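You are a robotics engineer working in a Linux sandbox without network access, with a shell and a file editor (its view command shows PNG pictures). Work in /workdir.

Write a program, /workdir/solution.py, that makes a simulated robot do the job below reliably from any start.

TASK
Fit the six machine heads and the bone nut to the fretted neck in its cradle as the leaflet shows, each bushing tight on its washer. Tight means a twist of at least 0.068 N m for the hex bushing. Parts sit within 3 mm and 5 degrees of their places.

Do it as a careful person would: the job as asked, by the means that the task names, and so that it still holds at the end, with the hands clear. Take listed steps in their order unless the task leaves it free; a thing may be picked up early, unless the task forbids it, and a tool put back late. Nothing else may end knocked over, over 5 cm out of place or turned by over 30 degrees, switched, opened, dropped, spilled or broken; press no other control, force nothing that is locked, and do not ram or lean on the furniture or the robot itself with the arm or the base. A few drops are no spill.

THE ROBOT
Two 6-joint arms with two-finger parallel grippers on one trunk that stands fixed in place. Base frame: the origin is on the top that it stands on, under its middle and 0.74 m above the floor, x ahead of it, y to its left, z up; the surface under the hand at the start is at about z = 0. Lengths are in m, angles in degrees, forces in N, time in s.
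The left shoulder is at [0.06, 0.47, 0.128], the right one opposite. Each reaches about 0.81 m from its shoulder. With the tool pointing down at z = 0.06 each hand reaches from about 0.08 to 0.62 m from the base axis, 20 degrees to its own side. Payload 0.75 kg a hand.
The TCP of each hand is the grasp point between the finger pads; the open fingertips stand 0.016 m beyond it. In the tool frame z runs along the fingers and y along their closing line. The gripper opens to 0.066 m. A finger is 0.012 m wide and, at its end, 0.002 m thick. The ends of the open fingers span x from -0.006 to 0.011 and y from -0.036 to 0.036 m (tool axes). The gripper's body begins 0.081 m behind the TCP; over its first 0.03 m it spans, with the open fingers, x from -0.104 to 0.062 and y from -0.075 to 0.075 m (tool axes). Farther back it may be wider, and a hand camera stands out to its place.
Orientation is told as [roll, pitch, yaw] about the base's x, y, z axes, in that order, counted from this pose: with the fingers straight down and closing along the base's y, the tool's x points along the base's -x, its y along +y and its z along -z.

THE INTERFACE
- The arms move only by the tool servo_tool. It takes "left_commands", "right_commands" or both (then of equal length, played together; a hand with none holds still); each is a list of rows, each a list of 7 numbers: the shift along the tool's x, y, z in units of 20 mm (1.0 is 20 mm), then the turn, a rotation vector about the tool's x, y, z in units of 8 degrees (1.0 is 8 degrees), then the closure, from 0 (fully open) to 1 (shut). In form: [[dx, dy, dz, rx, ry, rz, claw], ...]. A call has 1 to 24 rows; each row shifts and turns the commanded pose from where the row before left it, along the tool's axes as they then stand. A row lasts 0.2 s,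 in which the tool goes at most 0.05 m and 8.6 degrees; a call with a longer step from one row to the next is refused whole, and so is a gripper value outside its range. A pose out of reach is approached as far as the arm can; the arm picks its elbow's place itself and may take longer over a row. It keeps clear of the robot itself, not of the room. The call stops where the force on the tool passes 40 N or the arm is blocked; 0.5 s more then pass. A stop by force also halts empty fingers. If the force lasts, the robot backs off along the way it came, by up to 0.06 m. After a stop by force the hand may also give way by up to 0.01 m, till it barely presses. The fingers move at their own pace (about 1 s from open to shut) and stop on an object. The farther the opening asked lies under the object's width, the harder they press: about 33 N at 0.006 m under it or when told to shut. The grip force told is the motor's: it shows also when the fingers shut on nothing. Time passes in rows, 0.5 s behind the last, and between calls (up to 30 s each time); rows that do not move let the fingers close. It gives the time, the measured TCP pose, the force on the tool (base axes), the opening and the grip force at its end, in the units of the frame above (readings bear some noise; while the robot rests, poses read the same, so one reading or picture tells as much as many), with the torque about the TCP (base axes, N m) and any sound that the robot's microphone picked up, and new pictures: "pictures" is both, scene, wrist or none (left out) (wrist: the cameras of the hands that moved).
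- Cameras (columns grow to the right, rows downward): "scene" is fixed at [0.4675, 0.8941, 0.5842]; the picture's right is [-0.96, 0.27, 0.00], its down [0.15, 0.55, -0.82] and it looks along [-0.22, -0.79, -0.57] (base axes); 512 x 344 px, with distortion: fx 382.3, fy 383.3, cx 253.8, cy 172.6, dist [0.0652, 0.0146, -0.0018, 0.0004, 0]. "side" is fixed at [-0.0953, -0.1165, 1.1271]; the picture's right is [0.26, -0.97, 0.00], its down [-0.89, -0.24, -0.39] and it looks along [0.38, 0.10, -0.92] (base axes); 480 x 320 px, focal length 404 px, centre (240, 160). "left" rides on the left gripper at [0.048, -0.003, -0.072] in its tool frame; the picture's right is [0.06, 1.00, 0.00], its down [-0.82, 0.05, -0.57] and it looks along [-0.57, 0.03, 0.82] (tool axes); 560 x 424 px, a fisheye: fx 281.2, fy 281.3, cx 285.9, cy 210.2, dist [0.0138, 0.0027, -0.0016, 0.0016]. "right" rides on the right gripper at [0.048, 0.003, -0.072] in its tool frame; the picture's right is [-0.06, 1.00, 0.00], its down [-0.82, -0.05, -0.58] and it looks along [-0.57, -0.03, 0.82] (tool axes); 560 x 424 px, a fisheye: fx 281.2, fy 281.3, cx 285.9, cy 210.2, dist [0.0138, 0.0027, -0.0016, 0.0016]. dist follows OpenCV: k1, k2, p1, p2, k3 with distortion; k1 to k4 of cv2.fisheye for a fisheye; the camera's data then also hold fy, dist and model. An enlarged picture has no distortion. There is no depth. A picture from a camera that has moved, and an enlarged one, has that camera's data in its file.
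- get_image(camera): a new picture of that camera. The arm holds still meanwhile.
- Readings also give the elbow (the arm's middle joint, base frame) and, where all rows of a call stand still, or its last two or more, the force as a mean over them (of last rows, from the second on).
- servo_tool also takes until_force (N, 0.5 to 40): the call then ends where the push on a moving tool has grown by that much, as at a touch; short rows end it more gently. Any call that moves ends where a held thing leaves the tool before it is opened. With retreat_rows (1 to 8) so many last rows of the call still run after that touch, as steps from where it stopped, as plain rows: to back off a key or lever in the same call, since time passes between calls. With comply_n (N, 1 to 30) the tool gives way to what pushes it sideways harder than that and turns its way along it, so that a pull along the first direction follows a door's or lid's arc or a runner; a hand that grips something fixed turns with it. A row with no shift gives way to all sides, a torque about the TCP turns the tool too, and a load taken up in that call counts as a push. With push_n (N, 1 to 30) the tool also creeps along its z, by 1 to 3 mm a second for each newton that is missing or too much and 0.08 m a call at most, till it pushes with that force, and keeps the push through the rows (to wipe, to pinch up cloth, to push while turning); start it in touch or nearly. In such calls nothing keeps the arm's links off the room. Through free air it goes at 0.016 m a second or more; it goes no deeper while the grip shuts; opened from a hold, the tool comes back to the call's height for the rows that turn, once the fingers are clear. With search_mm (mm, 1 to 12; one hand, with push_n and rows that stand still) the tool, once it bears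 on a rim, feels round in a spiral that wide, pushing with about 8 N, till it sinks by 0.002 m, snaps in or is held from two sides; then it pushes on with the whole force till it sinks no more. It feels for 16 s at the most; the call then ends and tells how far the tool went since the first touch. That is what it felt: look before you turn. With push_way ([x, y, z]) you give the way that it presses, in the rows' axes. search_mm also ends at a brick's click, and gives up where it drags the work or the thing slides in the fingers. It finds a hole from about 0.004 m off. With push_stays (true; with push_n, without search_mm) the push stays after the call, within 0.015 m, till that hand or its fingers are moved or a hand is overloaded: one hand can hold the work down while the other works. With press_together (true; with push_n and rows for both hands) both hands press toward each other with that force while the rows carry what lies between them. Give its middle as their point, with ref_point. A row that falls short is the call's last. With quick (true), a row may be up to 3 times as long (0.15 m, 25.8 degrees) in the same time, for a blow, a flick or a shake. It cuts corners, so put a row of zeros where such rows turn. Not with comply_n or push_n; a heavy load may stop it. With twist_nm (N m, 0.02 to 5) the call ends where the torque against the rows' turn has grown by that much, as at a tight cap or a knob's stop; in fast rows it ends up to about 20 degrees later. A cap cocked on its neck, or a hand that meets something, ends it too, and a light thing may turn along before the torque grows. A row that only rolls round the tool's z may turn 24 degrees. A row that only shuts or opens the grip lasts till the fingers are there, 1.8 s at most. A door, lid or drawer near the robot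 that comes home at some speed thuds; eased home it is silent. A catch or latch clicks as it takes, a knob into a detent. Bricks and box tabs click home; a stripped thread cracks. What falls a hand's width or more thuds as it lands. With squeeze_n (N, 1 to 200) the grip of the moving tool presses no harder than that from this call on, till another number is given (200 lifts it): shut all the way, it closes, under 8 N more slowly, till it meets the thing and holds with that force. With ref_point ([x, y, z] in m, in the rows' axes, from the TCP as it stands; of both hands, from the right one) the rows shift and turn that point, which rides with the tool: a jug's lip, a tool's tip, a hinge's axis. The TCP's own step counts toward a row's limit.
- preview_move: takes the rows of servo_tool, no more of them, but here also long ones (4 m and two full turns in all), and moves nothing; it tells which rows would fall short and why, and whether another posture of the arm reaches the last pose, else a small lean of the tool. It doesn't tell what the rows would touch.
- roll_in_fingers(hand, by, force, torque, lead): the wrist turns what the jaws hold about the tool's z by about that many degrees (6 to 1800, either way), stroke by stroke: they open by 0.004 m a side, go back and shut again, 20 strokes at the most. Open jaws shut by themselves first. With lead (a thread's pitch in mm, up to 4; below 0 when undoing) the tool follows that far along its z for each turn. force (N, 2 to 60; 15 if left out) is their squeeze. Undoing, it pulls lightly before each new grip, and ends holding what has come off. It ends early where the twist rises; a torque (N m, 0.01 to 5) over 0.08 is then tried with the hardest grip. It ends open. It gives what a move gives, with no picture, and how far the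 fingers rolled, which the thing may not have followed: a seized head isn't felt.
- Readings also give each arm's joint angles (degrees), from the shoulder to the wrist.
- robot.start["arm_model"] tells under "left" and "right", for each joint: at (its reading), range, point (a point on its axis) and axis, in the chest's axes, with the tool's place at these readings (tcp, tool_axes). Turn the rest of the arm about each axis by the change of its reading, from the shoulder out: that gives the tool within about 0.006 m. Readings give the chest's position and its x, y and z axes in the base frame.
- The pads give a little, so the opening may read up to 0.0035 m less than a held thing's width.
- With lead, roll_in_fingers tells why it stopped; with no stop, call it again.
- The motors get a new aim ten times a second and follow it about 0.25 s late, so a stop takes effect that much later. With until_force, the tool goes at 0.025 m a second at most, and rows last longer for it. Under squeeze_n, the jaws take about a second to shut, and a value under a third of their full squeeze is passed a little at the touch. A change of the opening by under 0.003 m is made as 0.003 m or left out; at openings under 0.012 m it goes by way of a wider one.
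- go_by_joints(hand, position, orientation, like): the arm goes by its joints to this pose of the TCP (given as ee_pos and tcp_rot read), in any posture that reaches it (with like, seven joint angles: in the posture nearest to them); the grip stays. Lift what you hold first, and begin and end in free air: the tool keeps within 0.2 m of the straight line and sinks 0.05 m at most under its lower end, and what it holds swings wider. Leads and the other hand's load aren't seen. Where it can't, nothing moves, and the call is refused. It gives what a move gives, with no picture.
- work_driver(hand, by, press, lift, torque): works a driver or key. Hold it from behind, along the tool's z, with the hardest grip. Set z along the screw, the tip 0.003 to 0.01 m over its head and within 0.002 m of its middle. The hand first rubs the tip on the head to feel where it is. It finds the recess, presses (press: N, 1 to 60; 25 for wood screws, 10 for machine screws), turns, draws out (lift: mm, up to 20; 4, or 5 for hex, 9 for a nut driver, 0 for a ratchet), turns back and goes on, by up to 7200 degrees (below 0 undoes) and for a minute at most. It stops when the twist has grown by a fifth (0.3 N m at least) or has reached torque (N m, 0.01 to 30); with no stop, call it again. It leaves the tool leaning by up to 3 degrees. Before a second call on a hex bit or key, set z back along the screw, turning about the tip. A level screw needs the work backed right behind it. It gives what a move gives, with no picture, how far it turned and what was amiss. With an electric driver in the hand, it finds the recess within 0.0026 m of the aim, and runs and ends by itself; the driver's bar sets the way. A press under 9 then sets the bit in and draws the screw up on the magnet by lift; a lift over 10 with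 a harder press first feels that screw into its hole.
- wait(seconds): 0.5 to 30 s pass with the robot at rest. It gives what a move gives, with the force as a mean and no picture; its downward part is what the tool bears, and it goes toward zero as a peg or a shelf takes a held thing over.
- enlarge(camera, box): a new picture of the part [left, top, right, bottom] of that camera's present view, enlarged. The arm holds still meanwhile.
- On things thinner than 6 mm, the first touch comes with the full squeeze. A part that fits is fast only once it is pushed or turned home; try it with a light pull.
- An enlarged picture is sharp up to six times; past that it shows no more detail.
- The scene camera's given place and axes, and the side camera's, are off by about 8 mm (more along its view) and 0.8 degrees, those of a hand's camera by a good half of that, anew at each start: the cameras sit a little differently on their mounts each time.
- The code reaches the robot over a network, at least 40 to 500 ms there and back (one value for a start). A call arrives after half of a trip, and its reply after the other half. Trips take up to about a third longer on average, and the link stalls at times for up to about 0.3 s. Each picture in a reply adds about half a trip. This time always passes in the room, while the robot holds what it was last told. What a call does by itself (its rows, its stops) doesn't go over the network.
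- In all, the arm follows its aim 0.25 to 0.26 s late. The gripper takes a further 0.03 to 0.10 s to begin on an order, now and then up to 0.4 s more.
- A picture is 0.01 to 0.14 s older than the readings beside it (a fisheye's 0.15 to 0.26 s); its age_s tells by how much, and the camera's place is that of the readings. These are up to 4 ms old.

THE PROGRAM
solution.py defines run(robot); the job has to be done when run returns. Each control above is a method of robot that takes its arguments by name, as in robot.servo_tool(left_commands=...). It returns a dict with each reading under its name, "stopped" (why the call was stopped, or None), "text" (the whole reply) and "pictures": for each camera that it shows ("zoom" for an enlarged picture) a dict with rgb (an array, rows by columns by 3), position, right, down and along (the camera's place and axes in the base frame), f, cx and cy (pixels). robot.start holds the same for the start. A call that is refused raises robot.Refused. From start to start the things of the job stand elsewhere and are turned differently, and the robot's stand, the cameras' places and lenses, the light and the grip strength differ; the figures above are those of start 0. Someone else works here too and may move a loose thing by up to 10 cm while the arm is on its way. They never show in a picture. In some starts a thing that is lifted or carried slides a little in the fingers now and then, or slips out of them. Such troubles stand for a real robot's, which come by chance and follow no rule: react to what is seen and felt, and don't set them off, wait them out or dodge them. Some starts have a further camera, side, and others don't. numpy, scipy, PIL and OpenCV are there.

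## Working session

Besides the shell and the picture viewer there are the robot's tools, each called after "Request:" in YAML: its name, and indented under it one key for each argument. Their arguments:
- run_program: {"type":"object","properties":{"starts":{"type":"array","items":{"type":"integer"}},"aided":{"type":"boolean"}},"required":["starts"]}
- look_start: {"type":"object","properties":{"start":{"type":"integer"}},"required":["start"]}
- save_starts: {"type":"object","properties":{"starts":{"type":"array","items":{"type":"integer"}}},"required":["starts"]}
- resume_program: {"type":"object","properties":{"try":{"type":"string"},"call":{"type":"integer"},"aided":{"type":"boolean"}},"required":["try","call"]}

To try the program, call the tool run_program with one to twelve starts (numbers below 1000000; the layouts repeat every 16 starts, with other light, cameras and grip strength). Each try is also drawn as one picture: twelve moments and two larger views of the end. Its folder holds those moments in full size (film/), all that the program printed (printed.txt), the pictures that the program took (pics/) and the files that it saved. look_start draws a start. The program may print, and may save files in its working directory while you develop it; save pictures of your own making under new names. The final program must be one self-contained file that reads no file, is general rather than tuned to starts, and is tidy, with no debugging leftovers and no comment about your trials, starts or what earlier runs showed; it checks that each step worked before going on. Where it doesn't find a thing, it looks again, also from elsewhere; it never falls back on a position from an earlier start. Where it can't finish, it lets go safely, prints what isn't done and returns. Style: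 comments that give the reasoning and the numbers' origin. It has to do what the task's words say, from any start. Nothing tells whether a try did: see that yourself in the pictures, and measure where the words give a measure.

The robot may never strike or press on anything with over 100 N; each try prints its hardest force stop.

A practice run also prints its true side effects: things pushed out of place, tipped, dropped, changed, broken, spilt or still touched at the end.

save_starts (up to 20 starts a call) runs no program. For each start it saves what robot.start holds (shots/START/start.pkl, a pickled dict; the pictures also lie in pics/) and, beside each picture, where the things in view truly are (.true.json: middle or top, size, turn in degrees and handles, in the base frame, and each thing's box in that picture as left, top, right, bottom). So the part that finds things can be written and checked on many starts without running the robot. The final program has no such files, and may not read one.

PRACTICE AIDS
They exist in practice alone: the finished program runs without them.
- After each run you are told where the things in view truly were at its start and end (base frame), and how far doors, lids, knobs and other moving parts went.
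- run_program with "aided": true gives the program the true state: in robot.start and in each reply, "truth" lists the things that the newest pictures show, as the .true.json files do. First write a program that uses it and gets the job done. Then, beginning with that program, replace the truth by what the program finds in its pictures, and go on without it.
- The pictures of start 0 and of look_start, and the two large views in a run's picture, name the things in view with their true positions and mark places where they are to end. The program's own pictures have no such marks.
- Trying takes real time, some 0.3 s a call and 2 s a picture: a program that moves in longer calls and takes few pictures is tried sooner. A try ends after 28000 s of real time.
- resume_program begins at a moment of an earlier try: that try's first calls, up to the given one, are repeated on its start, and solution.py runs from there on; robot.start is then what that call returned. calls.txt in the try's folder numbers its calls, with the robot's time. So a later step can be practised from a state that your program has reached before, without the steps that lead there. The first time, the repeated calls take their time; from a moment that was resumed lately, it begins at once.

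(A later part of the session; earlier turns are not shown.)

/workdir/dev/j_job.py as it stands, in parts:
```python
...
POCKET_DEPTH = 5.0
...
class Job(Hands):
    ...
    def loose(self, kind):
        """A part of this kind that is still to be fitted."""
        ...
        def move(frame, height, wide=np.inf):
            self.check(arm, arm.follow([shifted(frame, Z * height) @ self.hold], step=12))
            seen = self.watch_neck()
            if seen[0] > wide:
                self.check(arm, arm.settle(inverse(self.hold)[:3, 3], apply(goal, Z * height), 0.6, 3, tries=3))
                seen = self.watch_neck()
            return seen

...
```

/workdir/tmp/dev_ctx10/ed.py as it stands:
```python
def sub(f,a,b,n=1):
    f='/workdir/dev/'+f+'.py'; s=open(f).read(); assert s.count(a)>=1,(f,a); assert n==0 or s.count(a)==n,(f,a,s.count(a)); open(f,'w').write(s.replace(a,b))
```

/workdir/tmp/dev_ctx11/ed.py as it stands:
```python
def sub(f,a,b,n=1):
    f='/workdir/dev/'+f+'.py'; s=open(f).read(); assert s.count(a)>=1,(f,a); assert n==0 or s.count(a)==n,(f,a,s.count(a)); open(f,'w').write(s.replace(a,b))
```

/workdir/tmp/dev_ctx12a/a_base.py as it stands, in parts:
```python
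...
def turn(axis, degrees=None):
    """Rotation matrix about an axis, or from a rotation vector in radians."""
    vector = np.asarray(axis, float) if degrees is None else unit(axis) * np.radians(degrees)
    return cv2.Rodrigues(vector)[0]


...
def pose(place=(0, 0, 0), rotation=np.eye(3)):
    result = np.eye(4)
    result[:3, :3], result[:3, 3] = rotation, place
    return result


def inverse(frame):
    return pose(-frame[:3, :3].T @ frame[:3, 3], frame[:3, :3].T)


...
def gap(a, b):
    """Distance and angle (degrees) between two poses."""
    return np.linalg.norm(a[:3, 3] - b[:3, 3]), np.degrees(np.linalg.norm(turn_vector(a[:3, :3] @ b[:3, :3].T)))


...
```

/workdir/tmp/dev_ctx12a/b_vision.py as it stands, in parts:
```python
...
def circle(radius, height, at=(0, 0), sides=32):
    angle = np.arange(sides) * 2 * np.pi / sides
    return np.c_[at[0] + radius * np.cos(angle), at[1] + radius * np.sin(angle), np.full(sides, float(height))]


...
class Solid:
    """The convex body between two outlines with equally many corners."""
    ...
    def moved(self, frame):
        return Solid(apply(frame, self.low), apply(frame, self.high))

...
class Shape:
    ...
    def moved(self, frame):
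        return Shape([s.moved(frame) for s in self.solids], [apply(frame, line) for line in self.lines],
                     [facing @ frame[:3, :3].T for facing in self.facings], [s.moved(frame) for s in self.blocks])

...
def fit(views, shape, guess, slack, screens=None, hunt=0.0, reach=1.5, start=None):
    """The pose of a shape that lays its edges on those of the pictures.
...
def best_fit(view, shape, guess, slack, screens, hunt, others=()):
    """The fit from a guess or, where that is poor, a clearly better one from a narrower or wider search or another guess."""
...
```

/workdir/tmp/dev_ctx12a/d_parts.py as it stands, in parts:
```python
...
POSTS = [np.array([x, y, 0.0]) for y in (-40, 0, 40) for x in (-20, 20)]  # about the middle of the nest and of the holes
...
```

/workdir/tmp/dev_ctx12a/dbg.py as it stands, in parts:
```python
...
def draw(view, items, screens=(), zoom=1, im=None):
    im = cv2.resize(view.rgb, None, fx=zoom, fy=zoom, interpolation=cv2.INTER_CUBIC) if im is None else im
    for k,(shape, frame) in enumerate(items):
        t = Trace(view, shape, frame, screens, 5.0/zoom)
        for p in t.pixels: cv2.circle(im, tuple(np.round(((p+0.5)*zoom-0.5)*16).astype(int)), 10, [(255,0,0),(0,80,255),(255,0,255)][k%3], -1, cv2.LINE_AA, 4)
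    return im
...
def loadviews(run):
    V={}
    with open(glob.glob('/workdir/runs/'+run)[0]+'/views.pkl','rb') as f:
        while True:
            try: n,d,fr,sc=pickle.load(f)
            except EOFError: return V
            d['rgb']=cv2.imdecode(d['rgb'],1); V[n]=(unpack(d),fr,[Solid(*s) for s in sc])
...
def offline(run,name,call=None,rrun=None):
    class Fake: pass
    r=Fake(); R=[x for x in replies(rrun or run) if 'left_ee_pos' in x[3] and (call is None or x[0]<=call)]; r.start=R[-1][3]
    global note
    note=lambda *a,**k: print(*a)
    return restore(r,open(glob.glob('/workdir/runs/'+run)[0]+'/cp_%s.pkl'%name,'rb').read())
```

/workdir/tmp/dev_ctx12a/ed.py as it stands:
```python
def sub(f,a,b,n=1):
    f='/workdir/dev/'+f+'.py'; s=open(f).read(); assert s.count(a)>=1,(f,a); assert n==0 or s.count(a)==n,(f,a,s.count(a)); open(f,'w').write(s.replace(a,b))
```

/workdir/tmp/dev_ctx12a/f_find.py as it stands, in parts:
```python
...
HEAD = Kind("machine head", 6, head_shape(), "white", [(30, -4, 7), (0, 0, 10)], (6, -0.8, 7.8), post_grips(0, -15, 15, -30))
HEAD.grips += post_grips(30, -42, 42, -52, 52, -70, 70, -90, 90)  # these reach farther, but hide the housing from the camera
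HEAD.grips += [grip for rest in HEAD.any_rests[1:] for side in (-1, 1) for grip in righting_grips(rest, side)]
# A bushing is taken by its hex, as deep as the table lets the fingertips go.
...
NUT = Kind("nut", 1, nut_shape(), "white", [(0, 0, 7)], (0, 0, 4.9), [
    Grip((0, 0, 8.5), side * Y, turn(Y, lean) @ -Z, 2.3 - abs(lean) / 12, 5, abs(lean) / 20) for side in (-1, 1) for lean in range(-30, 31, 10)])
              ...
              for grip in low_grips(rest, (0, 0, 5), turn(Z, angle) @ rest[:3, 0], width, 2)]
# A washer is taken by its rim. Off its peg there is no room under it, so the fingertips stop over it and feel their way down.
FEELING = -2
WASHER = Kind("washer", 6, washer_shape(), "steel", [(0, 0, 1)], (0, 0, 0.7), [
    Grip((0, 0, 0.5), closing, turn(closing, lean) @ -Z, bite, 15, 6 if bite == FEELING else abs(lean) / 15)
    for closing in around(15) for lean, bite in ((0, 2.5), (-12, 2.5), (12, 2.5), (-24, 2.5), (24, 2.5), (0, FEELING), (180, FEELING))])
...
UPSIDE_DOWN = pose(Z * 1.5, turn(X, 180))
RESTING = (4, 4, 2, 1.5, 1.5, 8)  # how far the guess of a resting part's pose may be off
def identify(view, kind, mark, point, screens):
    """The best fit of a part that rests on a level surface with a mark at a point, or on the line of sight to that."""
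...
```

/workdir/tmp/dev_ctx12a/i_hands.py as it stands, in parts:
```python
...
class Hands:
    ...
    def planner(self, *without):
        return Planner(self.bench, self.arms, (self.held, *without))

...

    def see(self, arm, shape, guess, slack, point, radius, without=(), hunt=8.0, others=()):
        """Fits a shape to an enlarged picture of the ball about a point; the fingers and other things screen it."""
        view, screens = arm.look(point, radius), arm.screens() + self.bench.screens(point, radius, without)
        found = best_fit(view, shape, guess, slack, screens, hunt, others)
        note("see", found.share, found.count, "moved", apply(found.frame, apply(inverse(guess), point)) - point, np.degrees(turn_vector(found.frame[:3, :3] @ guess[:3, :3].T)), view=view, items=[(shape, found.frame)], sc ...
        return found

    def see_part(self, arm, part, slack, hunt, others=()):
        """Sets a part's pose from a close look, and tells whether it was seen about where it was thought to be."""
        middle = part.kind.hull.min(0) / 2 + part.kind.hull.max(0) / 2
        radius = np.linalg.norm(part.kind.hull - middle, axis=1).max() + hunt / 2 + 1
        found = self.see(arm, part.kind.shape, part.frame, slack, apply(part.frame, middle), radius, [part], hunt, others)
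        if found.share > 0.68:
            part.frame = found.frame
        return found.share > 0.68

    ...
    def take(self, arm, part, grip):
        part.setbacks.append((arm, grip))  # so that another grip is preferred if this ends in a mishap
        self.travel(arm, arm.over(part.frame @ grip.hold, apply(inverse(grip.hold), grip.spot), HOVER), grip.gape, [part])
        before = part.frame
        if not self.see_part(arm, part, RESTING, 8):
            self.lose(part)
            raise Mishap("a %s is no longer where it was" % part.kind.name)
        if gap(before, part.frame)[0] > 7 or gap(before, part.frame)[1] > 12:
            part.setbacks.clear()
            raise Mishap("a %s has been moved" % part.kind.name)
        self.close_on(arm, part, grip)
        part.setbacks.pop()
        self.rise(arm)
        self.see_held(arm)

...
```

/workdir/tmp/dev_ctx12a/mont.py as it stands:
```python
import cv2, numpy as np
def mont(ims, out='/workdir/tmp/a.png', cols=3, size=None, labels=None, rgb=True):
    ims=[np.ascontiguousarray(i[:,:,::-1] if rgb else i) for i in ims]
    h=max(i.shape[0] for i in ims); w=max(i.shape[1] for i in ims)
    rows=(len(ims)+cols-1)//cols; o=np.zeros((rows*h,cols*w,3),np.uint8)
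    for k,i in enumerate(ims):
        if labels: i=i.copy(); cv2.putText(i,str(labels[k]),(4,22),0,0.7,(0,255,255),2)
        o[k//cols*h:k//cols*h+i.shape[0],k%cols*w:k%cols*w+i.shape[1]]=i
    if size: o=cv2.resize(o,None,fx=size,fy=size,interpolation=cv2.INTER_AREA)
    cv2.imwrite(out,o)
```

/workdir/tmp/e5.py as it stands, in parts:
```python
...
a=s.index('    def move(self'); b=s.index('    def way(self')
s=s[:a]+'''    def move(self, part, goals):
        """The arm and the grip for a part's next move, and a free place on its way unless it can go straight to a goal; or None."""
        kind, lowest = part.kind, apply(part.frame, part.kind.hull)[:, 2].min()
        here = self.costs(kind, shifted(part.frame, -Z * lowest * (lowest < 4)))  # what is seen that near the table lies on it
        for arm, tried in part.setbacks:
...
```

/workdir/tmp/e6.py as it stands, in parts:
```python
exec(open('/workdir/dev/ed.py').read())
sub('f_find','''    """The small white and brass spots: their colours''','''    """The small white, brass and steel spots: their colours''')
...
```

View /workdir/tmp/b.png

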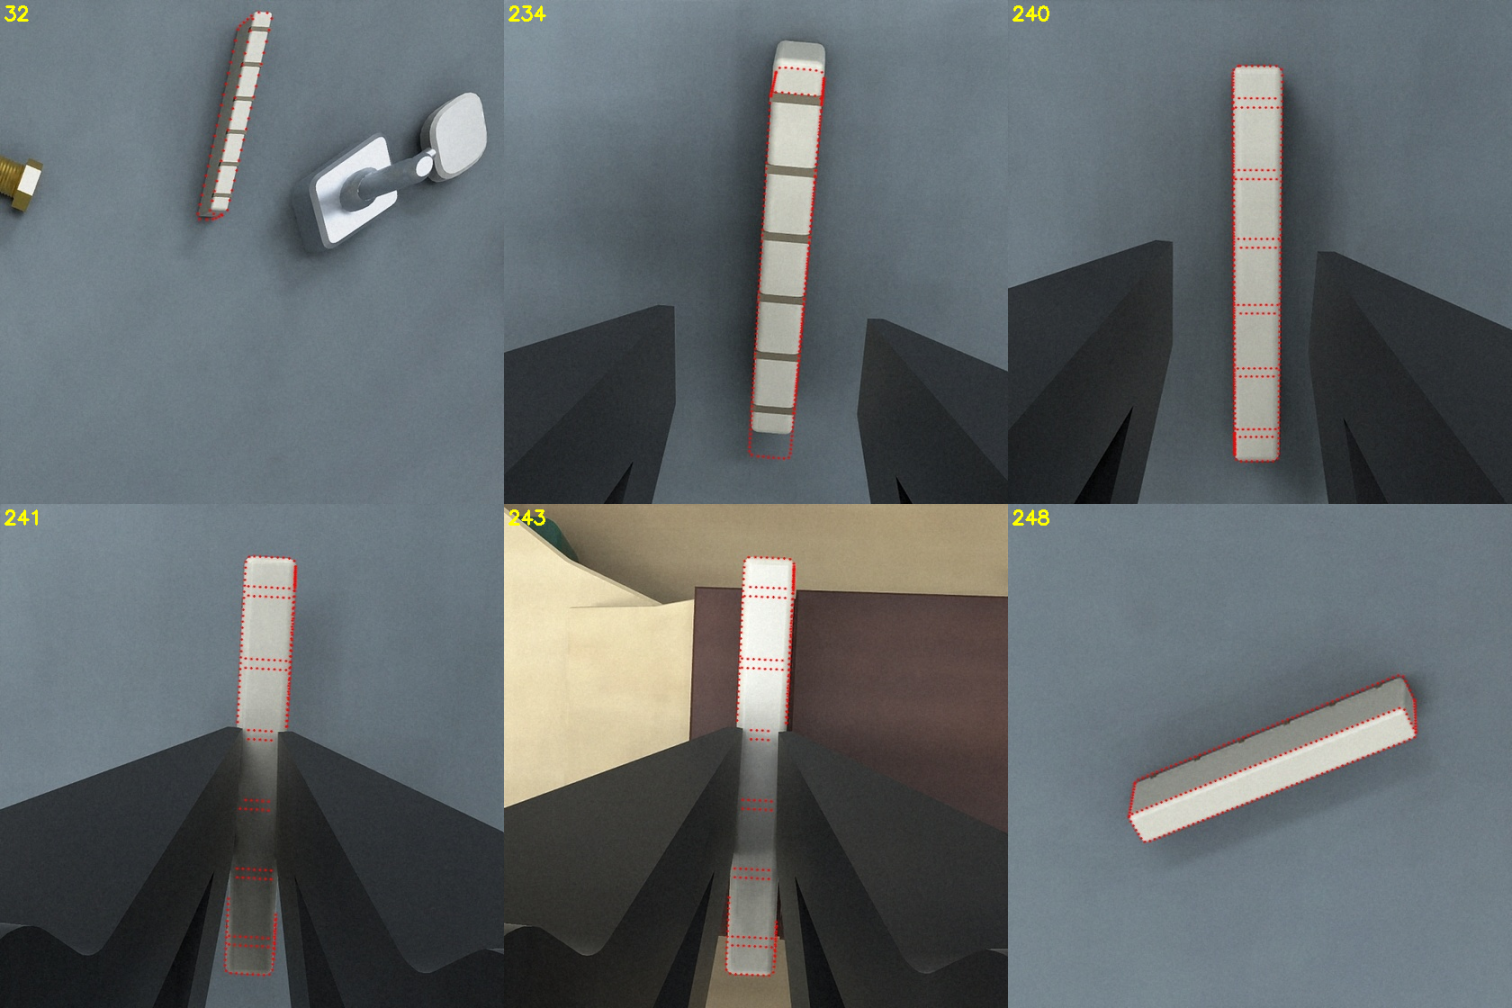

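View /workdir/tmp/c.png

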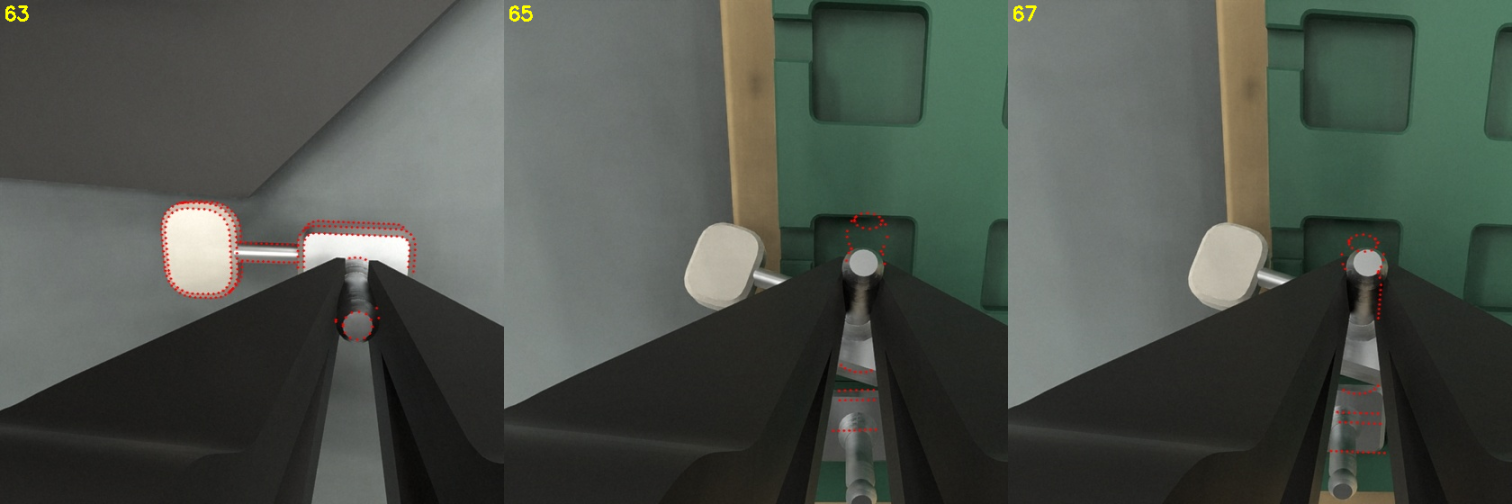

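View /workdir/tmp/a.png

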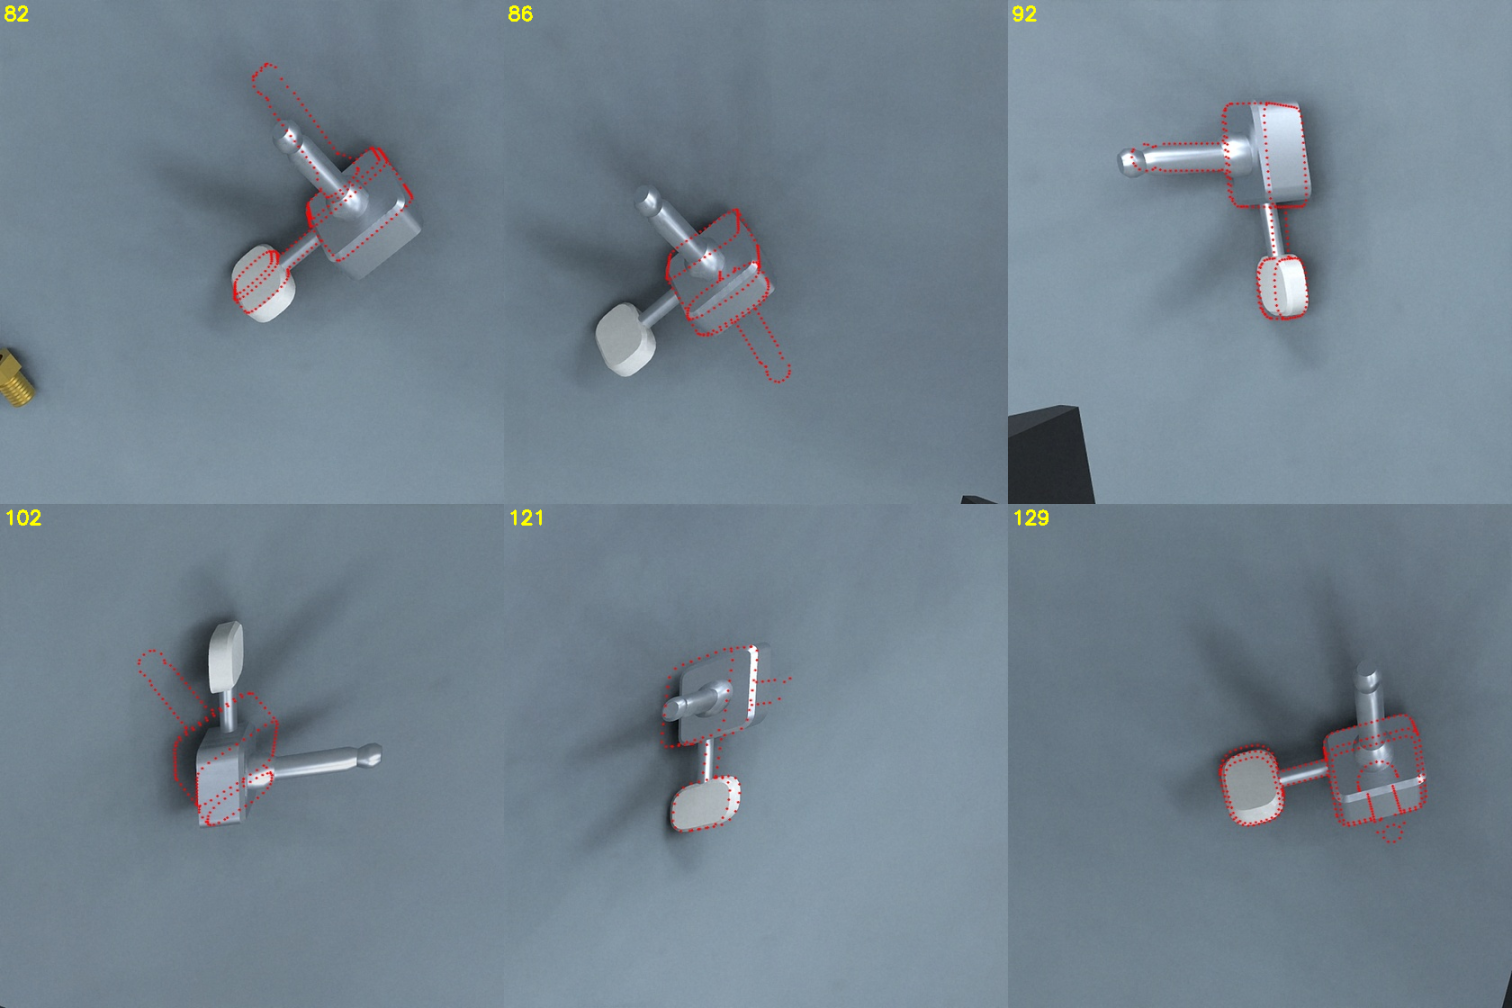

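```bash
cd /workdir && sed -n '/^class Fit/,$p' dev/b_vision.py; cat dev/dbg.py | head -70; cat dev/h_plan.py
```

```text
class Fit:
    """A pose, and the share of the shape's edge points that lie on edges of the pictures there."""

    def __init__(self, frame, share=0.0, count=0):
        self.frame, self.share, self.count = frame, share, count
        self.support = count * (share - 0.6)  # by chance up to 0.6 of them do; this ranks poses that show more edges or fewer


def fit(views, shape, guess, slack, screens=None, hunt=0.0, reach=1.5, start=None):
    """The pose of a shape that lays its edges on those of the pictures.

    slack: how far the guess may be off, as three mm and three degrees along the work axes.
    screens: for each view, the solids that may hide the shape. hunt, reach: mm of the coarse and the fine search.
    """
    screens = screens or [[] for _ in views]
    middle = shape.corners().mean(0)
    firmness = np.diag(1 / np.r_[slack[:3], np.radians(slack[3:])] ** 2)
    frame = guess if start is None else start
    if hunt:
        trace = Trace(views[0], shape, frame, screens[0])
        if len(trace.points) < 12:
            return Fit(frame)
        shift, _ = trace.best_shift(hunt * trace.scale)
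        eye, spot = views[0].frame[:3, 3], trace.pixels.mean(0)
        frame = shifted(frame, (views[0].rays(spot + shift) - views[0].rays(spot))
                        * np.linalg.norm(apply(frame, trace.points.mean(0)) - eye))
    for stage in (1.0, 0.6, 0.35, 0.2, 0.1, 0.0):
        traces = [Trace(view, shape, frame, screen) for view, screen in zip(views, screens)]
        traces = [trace for trace in traces if len(trace.points) >= 6]
        if not traces:
            return Fit(frame)
        widths = [max(1.1, 0.6 * stage * reach * trace.scale) for trace in traces]
        for trace, width in zip(traces, widths):
            trace.search(max(6.0, 3 * width))
        for _ in range(5):
            pivot = apply(frame, middle)
            off = np.r_[pivot - apply(guess, middle), turn_vector(frame[:3, :3] @ guess[:3, :3].T)]
            matrix, pull, near = firmness.copy(), firmness @ off, []
            for trace, width in zip(traces, widths):
                miss, weight = trace.misses(frame, width)
                near.append(weight / 0.8)
                # Neighbouring points err together, so each counts as if it were 1.4 widths unsure.
                weight = weight / (1.4 * width) ** 2
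                rates = trace.rates(frame, pivot)
                matrix += rates.T @ (rates * weight[:, None])
                pull += rates.T @ (miss * weight)
            step = -1.3 * np.linalg.solve(matrix, pull)
            swing = turn(step[3:])
            frame = pose(pivot + step[:3] + swing @ (frame[:3, 3] - pivot), swing @ frame[:3, :3])
    near = np.concatenate(near)
    return Fit(frame, near.mean(), len(near))


def best_fit(view, shape, guess, slack, screens, hunt, others=()):
    """The fit from a guess or, where that is poor, a clearly better one from a narrower or wider search or another guess."""
    found = fit([view], shape, guess, slack, [screens])
    if found.share < 0.85:
        fits = [fit([view], shape, guess, slack, [screens], reach=0.4)]
        fits += [fit([view], shape, frame, slack, [screens], hunt=hunt) for frame in (guess, *others)]
        best = max(fits, key=lambda one: one.support)
        return best if best.support > found.support + 0.04 * found.count else found
    return found
import sys, pickle, glob, time
sys.path.insert(0,'/workdir/dev')
from mont import mont
import numpy as np
np.set_printoptions(precision=2, suppress=True, linewidth=170)
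for _f in sorted(glob.glob('/workdir/dev/[a-y]_*.py')): exec(compile(open(_f).read(), _f, 'exec'))
def draw(view, items, screens=(), zoom=1, im=None):
    im = cv2.resize(view.rgb, None, fx=zoom, fy=zoom, interpolation=cv2.INTER_CUBIC) if im is None else im
    for k,(shape, frame) in enumerate(items):
        t = Trace(view, shape, frame, screens, 5.0/zoom)
        for p in t.pixels: cv2.circle(im, tuple(np.round(((p+0.5)*zoom-0.5)*16).astype(int)), 10, [(255,0,0),(0,80,255),(255,0,255)][k%3], -1, cv2.LINE_AA, 4)
    return im
def rectify(view, frame, x0, x1, y0, y1, z, res=8, grid=10):
    xs=np.arange(x0,x1,1/res); ys=np.arange(y1,y0,-1/res)
    P=np.stack([*np.meshgrid(xs,ys),np.full((len(ys),len(xs)),float(z))],-1)
    px=view.project(apply(frame,P)).astype(np.float32)
    im=cv2.remap(view.rgb,px[...,0],px[...,1],cv2.INTER_CUBIC)
    if grid:
        for x in np.arange(np.ceil(x0/grid)*grid,x1,grid):
            for y in np.arange(np.ceil(y0/grid)*grid,y1,grid): cv2.circle(im,(int(round((x-x0)*res)),int(round((y1-y)*res))),1,(255,0,0),-1)
            cv2.putText(im,'%g'%x,(int((x-x0)*res)-8,12),0,0.4,(255,255,0))
        for y in np.arange(np.ceil(y0/grid)*grid,y1,grid): cv2.putText(im,'%g'%y,(0,int((y1-y)*res)+4),0,0.4,(255,255,0))
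    return im
def measure(views, frames, make, g, free, screens=None, rounds=(6,4,3,3), verbose=True):
    """joint fit of geometry g (dict) and one pose per view"""
    from scipy.optimize import least_squares
    g=dict(g); frames=list(frames); screens=screens or [[]]*len(views)
    for w in rounds:
        sh=make(g); rows=[]; rhs=[]; nv=len(views)
        for k,(v,f) in enumerate(zip(views,frames)):
            t=Trace(v,sh,f,screens[k],4.0); t.search(max(6,1.5*w)); m,wt=t.misses(f,0.37*w)
            wt=np.sqrt(wt)
            eye=apply(inverse(f),v.frame[:3,3])
            def pairs(s): return np.vstack(s.lines+[np.stack([so.low,so.high],1) for so in s.solids])
            pa=pairs(sh); d=pa[:,1]-pa[:,0]; u=np.clip(np.einsum('nmk,mk->nm',t.points[:,None]-pa[None,:,0],d)/((d*d).sum(1)+1e-12),0,1)
            idx=np.argmin(np.linalg.norm(pa[None,:,0]+u[...,None]*d[None]-t.points[:,None],axis=2),1); u=u[np.arange(len(idx)),idx][:,None]
            R=t.rates(f,f[:3,3]); J=np.zeros((len(m),len(free)+6*nv)); J[:,len(free)+6*k:len(free)+6*k+6]=R
            for j,n in enumerate(free):
                pb=pairs(make({**g,n:g[n]+0.01}))-pa
                J[:,j]=np.sum(((pb[idx,0]*(1-u)+pb[idx,1]*u)@f[:3,:3].T)*R[:,:3],1)/0.01
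            rows.append(J*wt[:,None]); rhs.append(m*wt)
        J=np.vstack(rows); r=np.concatenate(rhs); H=J.T@J+np.diag([1.]*len(free)+[0.01,0.01,0.01,10,10,10]*nv)
        s=-np.linalg.solve(H,J.T@r); sd=np.sqrt(np.diag(np.linalg.inv(H)))
        for j,n in enumerate(free): g[n]+=s[j]
        for k in range(nv):
            d=s[len(free)+6*k:][:6]; frames[k]=pose(frames[k][:3,3]+d[:3],turn(d[3:])@frames[k][:3,:3])
    if verbose: print(' '.join('%s=%.2f(%.2f)'%(n,g[n],sd[j]) for j,n in enumerate(free)),'rms %.2f'%np.sqrt((r**2).mean()))
    return g,frames
def unpack(d):
    v=View.__new__(View); v.__dict__.update(d); v.blurred={}; v.sloped={}; return v
def loadviews(run):
    V={}
    with open(glob.glob('/workdir/runs/'+run)[0]+'/views.pkl','rb') as f:
        while True:
            try: n,d,fr,sc=pickle.load(f)
            except EOFError: return V
            d['rgb']=cv2.imdecode(d['rgb'],1); V[n]=(unpack(d),fr,[Solid(*s) for s in sc])
def replies(run):
    out=[]
    with open(glob.glob('/workdir/runs/'+run)[0]+'/replies.pkl','rb') as f:
        while True:
            try: out.append(pickle.load(f))
            except EOFError: return out
def offline(run,name,call=None,rrun=None):
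    class Fake: pass
    r=Fake(); R=[x for x in replies(rrun or run) if 'left_ee_pos' in x[3] and (call is None or x[0]<=call)]; r.start=R[-1][3]
    global note
    note=lambda *a,**k: print(*a)
    return restore(r,open(glob.glob('/workdir/runs/'+run)[0]+'/cp_%s.pkl'%name,'rb').read())


# ---------------------------------------------------------------- choosing grips and ways

HOVER = 25.0  # the hand stops this far over its goal to look
DROP = 4.0  # a part may be let go this far over the table
DETOUR = 2.5  # the cost of putting a part down to take it anew; a pose at the end of a joint's range costs 2
PARKED = {"left": pose((330, 470, 230), tool_axes(0)), "right": pose((330, -470, 230), tool_axes(0))}


class Planner:
    """Rates poses of the hands among the things of the bench, leaving out those that are being handled."""

    def __init__(self, bench, arms, without=()):
        self.arms = arms
        solids = ROBOT_SOLIDS + bench.solids(without)
        self.tight, self.wide = Relief(solids, 2.0), Relief(solids, 7.0)

    def cost(self, arm, tool, opening, hover=HOVER, lean=56.5):
        """0 for an easy pose, more near the joints' ends and near things, infinite for one that cannot be had."""
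        if tool[2, 2] > -np.cos(np.radians(lean)) or abs(tool[2, 1]) > 0.36:  # the hand may lean by 21 degrees toward a finger
            return np.inf
        joints = arm.joints_for(tool)
        spare = np.minimum(joints - LOWEST, HIGHEST - joints)
        points = apply(tool, hand_points(round(opening)))
        if spare.min() < 0 or self.tight.room(points) < 0.8 or not arm.reaches(shifted(tool, Z * hover)):
            return np.inf
        strain = 2 * np.sum(np.maximum(1 - spare / [10, 10, 30, 50, 25, 25], 0))
        return strain + (self.wide.room(points) < 0.8) + 4 * abs(tool[2, 1]) + 0.5 * (arm.side == "right")

    def costs(self, kind, frame, wanted=None, tool=Grip.taking):
        """The cost of each arm with each grip on a part in this pose; where wanted is given, only of those finite in it."""
        costs = np.zeros((2, len(kind.grips))) if wanted is None else np.where(np.isfinite(wanted), 0, np.inf)
        for arm, k in np.argwhere(costs == 0):
            costs[arm, k] = self.cost(self.arms[arm], tool(kind.grips[k], frame), kind.grips[k].gape) + kind.grips[k].cost / 2
        return costs

    def free_places(self):
        """Bare places with room to put a part down and take it anew: the roomiest for either arm, and one between them."""
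        room = cv2.distanceTransform((self.tight.heights == 0).astype(np.uint8), cv2.DIST_L2, 3) * CELL
        places = []
        for middle in ((330, 330), (250, 200), (170, -100)):
            score = np.minimum(room, 75) - 0.2 * np.linalg.norm(GRID - middle, axis=2)
            places.append(on_table(GRID[np.unravel_index(np.argmax(score), score.shape)], 0))
        return places

    def stops(self, kind):
        return [pose(place, turn(Z, yaw)) @ rest for place in self.free_places() for rest in kind.rests for yaw in range(0, 360, 30)]

    def rest(self, arm, kind, grip):
        """A pose on the table in which the arm can let go of a part."""
        cost, stop = min(((self.cost(arm, shifted(grip.letting_go(stop), Z * DROP), grip.gape), stop) for stop in self.stops(kind)), key=lambda pair: pair[0])
        if not np.isfinite(cost):
            raise Failed("there is no place to put a %s down" % kind.name)
        return stop

    def move(self, part, goals):
        """The arm and the grip for a part's next move, and a free place on its way unless it can go straight to a goal; or None."""
        kind, here = part.kind, self.costs(part.kind, part.grounded())
        for arm, tried in part.setbacks:
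            here[self.arms.index(arm)] += [DETOUR * (gap(grip.hold, tried.hold)[1] < 25) for grip in kind.grips]
        unfit = np.array([[0 if grip in kind.fitting else np.inf for grip in kind.grips]] * 2)
        totals, stops = [here + np.min([self.costs(kind, goal, here + unfit) for goal in goals], axis=0)], [None]
        if totals[0].min() > 4:
            stops += self.stops(kind)
            down = np.array([self.costs(kind, shifted(stop, Z * DROP), tool=Grip.letting_go) for stop in stops[1:]])
            up = np.array([self.costs(kind, stop, wanted) for stop, wanted in zip(stops[1:], down)])
            onward = np.min([self.costs(kind, goal, unfit) for goal in goals], axis=0)  # for a part in each arm and grip
            for _ in range(3):  # a part that has fallen over may need that many stops
                by_stop = down + DETOUR + (up + onward).min((1, 2), keepdims=True)
                onward = np.minimum(onward, by_stop.min(0))
            totals += list(here + by_stop)
        if not np.isfinite(np.min(totals)):
            return None
        stop, arm, grip = np.unravel_index(np.argmin(totals), np.shape(totals))
        note("plan", kind.name, part.frame[:3, 3], "cost", np.min(totals), "via" if stop else "direct", self.arms[arm].side, "grip", grip)
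        return self.arms[arm], kind.grips[grip], stops[stop]

    def way(self, arm, goal, points):
        """Poses that take the hand, given by its points, up, across over all things, and down to the goal."""
        def raised(tool, level):
            return arm.drawn_in(shifted(tool, Z * max(0, level - apply(tool, points)[:, 2].min())))

        def free(tools, relief):
            joints = [arm.angles(tool) for tool in tools]
            path = np.vstack([np.linspace(a, b, 2 + int(np.abs(a - b).max() / 1.5)) for a, b in zip(joints, joints[1:])])
            return all(relief.room(apply(arm.forward(q), points)) > 10 for q in path)

        if gap(arm.tool, goal)[0] < 60 and free([arm.tool, goal], self.wide):
            return [goal]
        middle = arm.shoulder * [1, 0.5, 0] + [270, 0, 0]
        for relief, level in itertools.product((self.wide, self.tight), (55, 75, 95, 130, 180)):
            first, last = raised(arm.tool, level), raised(shifted(goal, Z * 10), level)
            via = pose(middle + Z * (level + 60), tool_axes(0))
            # Beside the mast the hand has to step out toward the open table before it can turn.
            out, back = (arm.drawn_in(shifted(end, 50 * (unit(end[:3, 3]) + unit(middle - end[:3, 3])) * [1, 1, 0])) for end in (first, last))
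            for detour in ([], [via], [out, back], [out, via, back]):
                if free([first, *detour, last], relief):
                    return [first, first, *detour, last, goal]  # a row's pause keeps the lagging arm from cutting the corner
        if free([out, via, back], self.tight):  # an end may lie just within the margin of something tall
            return [first, first, out, via, back, last, goal]
        raise Mishap("there is no free way for the %s hand" % arm.side)
```

```bash
cd /workdir && python3 - <<'E'
exec(open('dev/ed.py').read())
sub('b_vision','''def best_fit(view, shape, guess, slack, screens, hunt, others=()):
    """The fit from a guess or, where that is poor, a clearly better one from a narrower or wider search or another guess."""
    found = fit([view], shape, guess, slack, [screens])
    if found.share < 0.85:''','''def best_fit(view, shape, guess, slack, screens, hunt, others=(), enough=0.85):
    """The fit from a guess or, unless its share is enough, a clearly better one from another search or another guess."""
    found = fit([view], shape, guess, slack, [screens])
    if found.share < enough:''')
sub('i_hands','''without=(), hunt=8.0, others=()):''','''without=(), hunt=8.0, others=(), enough=0.85):''')
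sub('i_hands','''best_fit(view, shape, guess, slack, screens, hunt, others)''','''best_fit(view, shape, guess, slack, screens, hunt, others, enough)''')
sub('i_hands','''def see_part(self, arm, part, slack, hunt, others=()):''','''def see_part(self, arm, part, slack, hunt, others=(), enough=0.85):''')
sub('i_hands','''radius, [part], hunt, others)''','''radius, [part], hunt, others, enough)''')
sub('i_hands','''        before = part.frame
        if not self.see_part(arm, part, RESTING, 8):''','''        before = part.frame
        twins = [before @ pose(Z * 9.7, turn(X, 180))] * (part.kind is NUT)  # only its string slots tell which way up it is
        if not self.see_part(arm, part, RESTING, 8, twins, 1.0 if twins else 0.85):''')
E
cat > tmp/t53.py <<'E'
exec(open('dev/dbg.py').read())
V=loadviews('039_start162')
T=pose(Z*9.7,turn(X,180))
for n,g in ((234,V[32][1][0]),(236,None),(238,None),(240,None),(246,None),(249,None)):
    v,fr,sc=V[n]; g=fr[0] if g is None else g
    for gg in (g,g@T):
        f=best_fit(v,NUT.shape,gg,RESTING,sc,8,[gg@T],1.0); print(n,gg[2,2].round(1),'->',f.frame[2,2].round(2),round(f.share,2),f.count,round(f.support),f.frame[:3,3],gap(f.frame,gg))
V=loadviews('039_start173')
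ims=[]
for n in (82,86,92,102,121,129):
    v,fr,sc=V[n]; best=[]
    for tilt in (-45,45):
      for yaw in range(-20,21,10):
        for base in (-8,172):
            R=turn(Z,base+yaw)@turn(X,tilt); F=pose([188,290,7],R)
            best.append(fit([v],HEAD.shape,F,(5,5,3,8,8,10),hunt=14))
    b=max(best,key=lambda f:f.support); print(n,round(b.share,2),b.count,b.frame[:3,3],'down in head frame',-b.frame[2,:3]); ims.append(draw(v,[(HEAD.shape,b.frame)]))
cv2.imwrite('tmp/a.png',np.vstack([np.hstack(ims[:3]),np.hstack(ims[3:])])[:,:,::-1])
for r in HEAD.any_rests: print(-r[2,:3],r[2,3])
E
python3 tmp/t53.py
```

```text
234 -1.0 -> 1.0 0.98 292 110 [283.61 233.85  -0.55] (np.float64(11.492355542345411), np.float64(179.78160975417305))
234 1.0 -> 1.0 0.98 292 110 [283.61 233.85  -0.55] (np.float64(3.6484671254748853), np.float64(0.7078490540545437))
236 -1.0 -> 1.0 0.96 250 91 [244.45 214.88  -1.05] (np.float64(9.6660575230294), np.float64(179.79012109761507))
236 1.0 -> 1.0 0.96 250 91 [244.45 214.88  -1.05] (np.float64(0.03833297688343719), np.float64(0.43933331109942453))
238 -0.0 -> -0.02 0.92 257 82 [246.46 211.22   3.37] (np.float64(0.3316511336043678), np.float64(1.6998497131233377))
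238 0.0 -> -0.02 0.92 256 81 [246.46 211.22   3.37] (np.float64(9.651806177635176), np.float64(179.91666761110068))
240 1.0 -> -1.0 0.99 200 79 [246.01 213.13   9.45] (np.float64(9.803963353853103), np.float64(179.9926897138726))
240 -1.0 -> -1.0 0.99 200 79 [246.01 213.13   9.45] (np.float64(0.10577133599446163), np.float64(0.4568741399881111))
246 1.0 -> -1.0 0.98 202 77 [329.99 330.56   9.1 ] (np.float64(7.103428890478561), np.float64(179.22785314753233))
246 -1.0 -> -1.0 0.98 202 77 [329.99 330.56   9.1 ] (np.float64(2.7130733325321827), np.float64(3.1024541613104324))
249 -1.0 -> -1.0 0.93 208 68 [330.21 330.88  10.49] (np.float64(0.16702836087686618), np.float64(0.3934267668379281))
249 1.0 -> -1.0 0.93 208 68 [330.21 330.88  10.49] (np.float64(9.864392342580814), np.float64(179.9572217031672))
82 0.84 269 [187.39 293.72   7.19] down in head frame [-0.03 -0.83 -0.56]
86 0.64 257 [187.58 292.45   7.87] down in head frame [ 0.01 -0.74 -0.67]
92 0.55 256 [187.73 291.38   7.05] down in head frame [-0.01 -0.64 -0.77]
102 0.87 187 [186.45 294.19   7.06] down in head frame [-0.03 -0.83 -0.56]
121 0.83 148 [188.94 292.86   7.14] down in head frame [-0.04 -0.83 -0.56]
129 0.84 266 [187.19 293.89   7.31] down in head frame [-0.03 -0.83 -0.56]
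[-0. -0. -1.] -0.0
[-0.06 -0.97  0.25] 12.585905872613935
[-0.08 -1.    0.  ] 10.61321232530797
[ 0.  1. -0.] 10.0
[0.   0.97 0.24] 12.017013606913835
[-0.96 -0.    0.27] 13.20534019347634
[-1. -0. -0.] 11.0
[ 0.69 -0.    0.73] 30.4987291057221
```

```bash
cd /workdir && python3 - <<'E'
exec(open('dev/ed.py').read())
sub('f_find','''HEAD.grips += [grip for rest in HEAD.any_rests[1:]''','''HEAD.any_rests.append(pose(Z * 8.3, turn(X, 56)))  # it can also balance on a chamfer of its housing and the edge of its button
HEAD.grips += [grip for rest in HEAD.any_rests[1:]''')
sub('f_find','''# A washer is taken by its rim. Off its peg''','''# A washer is taken by its rim; it tips off its peg at a touch, so the fingers come wide open. Off its peg''')
sub('f_find','''bite, 15, 6 if bite == FEELING else abs(lean) / 15)''','''bite, *((15, 6) if bite == FEELING else (21, abs(lean) / 15)))''')
E
grep -n -A4 "A washer is taken by its rim" dev/f_find.py
cat > tmp/t54.py <<'E'
exec(open('dev/dbg.py').read())
V=loadviews('039_start173')
for n,p,m in ((82,[216.29,282.21,6],0),(84,[186.4,277.53,6],0),(86,[185.41,297.22,6],1),(92,[216.07,281.24,6],0),(121,[217.01,282.91,6],0),(129,[214.49,282.97,6],0)):
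    v,fr,sc=V[n]; t=time.time()
    f=identify(v,HEAD,HEAD.marks[m],np.array(p),[]); print(n,round(f.share,2),f.count,f.frame[:3,3],-f.frame[2,:3],round(time.time()-t,1))
    if f.share>0.76: F=f.frame
job=offline('039_start173','5',240)
part=job.bench.loose(HEAD)[0]; part.frame=F
goal=job.bench.frames["nest"] @ pose(POSTS[5] - Z * POCKET_DEPTH)
t=time.time(); print(job.planner(part).move(part,[goal]),time.time()-t)
# washers with the wider gape
for run in ('039_start161','039_start164','039_start168','039_start175','039_start171'):
    job=offline(run,'7',450)
    neck=job.bench.frames['neck']
    for part,post in zip(job.bench.loose(WASHER),POSTS):
        job.planner(part).move(part,[neck@pose(post+Z*18.5,turn(Z,y)) for y in range(0,360,30)])
        part.frame=neck@pose(post+Z*14); part.fitted=True
E
python3 tmp/t54.py; grep "plan washer" runs/039_start16[148]/log.txt | cut -c1-140
```

```text
198:# A washer is taken by its rim; it tips off its peg at a touch, so the fingers come wide open. Off its peg there is no room under it, so the fingertips stop over it and feel their way down.
199-FEELING = -2
200-WASHER = Kind("washer", 6, washer_shape(), "steel", [(0, 0, 1)], (0, 0, 0.7), [
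201-    Grip((0, 0, 0.5), closing, turn(closing, lean) @ -Z, bite, *((15, 6) if bite == FEELING else (21, abs(lean) / 15)))
202-    for closing in around(15) for lean, bite in ((0, 2.5), (-12, 2.5), (12, 2.5), (-24, 2.5), (24, 2.5), (0, FEELING), (180, FEELING))])
82 0.84 269 [187.38 293.72   7.22] [-0.03 -0.83 -0.56] 2.4
84 0.5 201 [217.2  284.04   9.89] [-0.01  0.97  0.23] 2.2
86 0.54 243 [187.57 289.7    1.95] [-0.02  0.06 -1.  ] 2.3
92 0.81 255 [188.62 292.99   8.16] [-0.03 -0.83 -0.56] 2.3
121 0.84 148 [188.89 292.74   7.34] [-0.03 -0.83 -0.56] 1.7
129 0.84 265 [187.19 293.91   7.29] [-0.03 -0.83 -0.56] 2.4
plan machine head [187.19 293.91   7.29] cost 0.6071571264282263 direct left grip 1
(<__main__.Arm object at 0x7fd999013b60>, <__main__.Grip object at 0x7fd998ae2210>, None) 0.07946968078613281
plan washer [449.58 184.52  16.46] cost 0.004360432369102057 direct left grip 7
plan washer [449.57 218.52  16.37] cost 0.004360432369102057 direct left grip 7
plan washer [449.57 252.52  16.27] cost 0.004360432369102057 direct left grip 7
plan washer [449.57 286.52  16.18] cost 0.004360432369102057 direct left grip 7
plan washer [449.56 320.52  16.09] cost 0.004360432369102057 direct left grip 7
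plan washer [449.56 354.52  15.99] cost 0.004360432369102057 direct left grip 7
plan washer [454.57 169.77  17.64] cost 0.004842080751394865 direct left grip 14
plan washer [457.99 203.59  17.48] cost 0.004842080751394865 direct left grip 14
plan washer [461.41 237.42  17.32] cost 0.004842080751394865 direct left grip 14
plan washer [464.83 271.25  17.16] cost 0.004842080751394865 direct left grip 14
plan washer [468.25 305.08  16.99] cost 0.004842080751394865 direct left grip 14
plan washer [471.67 338.9   16.83] cost 0.004842080751394865 direct left grip 14
plan washer [454.35 292.56  15.63] cost 0.0023592084388823777 direct left grip 154
plan washer [453.98 326.56  15.58] cost 0.0023592084388823777 direct left grip 154
plan washer [453.61 360.55  15.52] cost 0.0023592084388823777 direct left grip 154
plan washer [453.23 394.55  15.46] cost 0.0023592084388823777 direct left grip 154
plan washer [452.86 428.55  15.4 ] cost 0.0023592084388823777 direct left grip 154
plan washer [452.49 462.55  15.34] cost 0.0023592084388823777 direct left grip 154
plan washer [409.7  237.18  16.49] cost 0.0010500216047648675 direct left grip 7
plan washer [409.29 271.18  16.52] cost 0.0010500216047648675 direct left grip 7
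plan washer [408.89 305.18  16.55] cost 0.0010500216047648675 direct left grip 7
plan washer [408.48 339.18  16.58] cost 0.0010500216047648675 direct left grip 7
plan washer [408.08 373.17  16.61] cost 0.0010500216047648675 direct left grip 7
plan washer [407.67 407.17  16.64] cost 0.0010500216047648675 direct left grip 7
plan washer [452.09 143.63  16.11] cost 0.0035812515335947584 direct left grip 14
plan washer [447.08 177.26  16.19] cost 0.0035812515335947584 direct left grip 14
plan washer [442.07 210.89  16.26] cost 0.0035812515335947584 direct left grip 14
plan washer [437.07 244.52  16.34] cost 0.0035812515335947584 direct left grip 14
plan washer [432.06 278.15  16.41] cost 0.0035812515335947584 direct left grip 14
plan washer [427.06 311.77  16.49] cost 0.0035812515335947584 direct left grip 14
runs/039_start161/log.txt:[326 435] plan washer [449.58 184.52  16.46] cost 0.01 direct left grip 0
runs/039_start161/log.txt:[351 462] plan washer [449.57 218.52  16.37] cost 0.01 direct left grip 0
runs/039_start161/log.txt:[382 498] plan washer [449.57 252.52  16.27] cost 0.01 direct left grip 0
runs/039_start161/log.txt:[409 528] plan washer [449.57 286.52  16.18] cost 0.01 direct left grip 0
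runs/039_start161/log.txt:[440 565] plan washer [449.56 320.52  16.09] cost 0.01 direct left grip 0
runs/039_start161/log.txt:[469 596] plan washer [449.56 354.52  15.99] cost 0.01 direct left grip 0
runs/039_start164/log.txt:[384 604] plan washer [454.57 169.77  17.64] cost 0.00 direct left grip 14
runs/039_start164/log.txt:[414 639] plan washer [457.99 203.59  17.48] cost 0.00 direct left grip 14
runs/039_start164/log.txt:[445 679] plan washer [461.41 237.42  17.32] cost 0.01 direct left grip 91
runs/039_start164/log.txt:[473 720] plan washer [464.83 271.25  17.16] cost 0.01 direct left grip 21
runs/039_start164/log.txt:[505 758] plan washer [468.25 305.08  16.99] cost 0.00 direct left grip 14
runs/039_start164/log.txt:[537 798] plan washer [471.67 338.9   16.83] cost 0.00 direct left grip 14
runs/039_start164/log.txt:[547 814] plan washer [470.71 340.37  17.95] cost 0.03 direct left grip 91
runs/039_start168/log.txt:[383 531] plan washer [454.35 292.56  15.63] cost 0.00 direct left grip 56
runs/039_start168/log.txt:[416 571] plan washer [453.98 326.56  15.58] cost 0.00 direct left grip 56
runs/039_start168/log.txt:[450 615] plan washer [453.61 360.55  15.52] cost 0.01 direct left grip 84
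runs/039_start168/log.txt:[484 658] plan washer [453.23 394.55  15.46] cost 0.01 direct left grip 84
runs/039_start168/log.txt:[512 691] plan washer [452.86 428.55  15.4 ] cost 0.00 direct left grip 154
runs/039_start168/log.txt:[537 719] plan washer [452.49 462.55  15.34] cost 0.00 direct left grip 56
```

```bash
cd /workdir && cat > tmp/t55.py <<'E'
exec(open('dev/dbg.py').read())
V=loadviews('039_start164')
peg=V[157][1][0]; print(peg[:3,3])
strip=pose([480.45,252.47,0.57],turn(Z,-6.41))
ims=[]
for n in (158,167,186):
    v,fr,sc=V[n]; best=[]; t=time.time()
    base=pose(peg[:3,3]*[1,1,0]+Z*17.6)
    col=[Solid(circle(5.3,-8),circle(5.3,0)).moved(base),Solid(circle(3.5,0),circle(3.3,3.3)).moved(base)]
    for az in range(0,360,20):
        for flip in (pose(),UPSIDE_DOWN):
            F=base@pose(rotation=turn(Z,az))@pose([6.8,0,-1],turn(Y,72))@flip
            best.append(fit([v],WASHER.shape,F,(3,3,2,8,8,8),[sc+col],hunt=4))
    best.sort(key=lambda f:-f.support)
    for b in best[:4]: print(n,round(b.share,2),b.count,(inverse(base)@b.frame)[:3,3],b.frame[:3,2],round(time.time()-t,1))
    ims.append(draw(v,[(WASHER.shape,best[0].frame)],sc+col))
cv2.imwrite('tmp/a.png',np.hstack(ims)[:,:,::-1])
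E
python3 tmp/t55.py
```

```text
[470.71 340.37  17.95]
158 0.64 185 [ 4.08  1.85 -3.43] [0.88 0.4  0.24] 2.5
158 0.0 0 [ 2.84  2.93 -2.16] [0.48 0.82 0.31] 2.5
158 0.58 105 [ 5.52 -1.45 -0.83] [-0.85 -0.41 -0.33] 2.5
158 0.52 126 [ 1.86 -2.12 -5.99] [ 0.04 -0.99  0.14] 2.5
167 0.83 34 [ 5.49  2.7  -1.03] [0.84 0.35 0.41] 1.3
167 0.69 70 [-1.73 -2.39  0.59] [ 0.53  0.69 -0.49] 1.3
167 0.68 69 [-1.77 -2.39  0.67] [ 0.53  0.69 -0.49] 1.3
167 0.87 20 [ 3.54  4.49 -1.1 ] [-0.74 -0.56 -0.37] 1.3
186 0.86 94 [ 4.05  2.41 -1.18] [0.87 0.41 0.26] 0.9
186 0.74 88 [ 3.18  2.93 -1.14] [0.83 0.51 0.22] 0.9
186 0.76 59 [ 5.3   1.71 -0.79] [-0.88 -0.3  -0.37] 0.9
186 0.7 68 [ 5.45 -0.41 -0.58] [-0.97 -0.13 -0.2 ] 0.9
```

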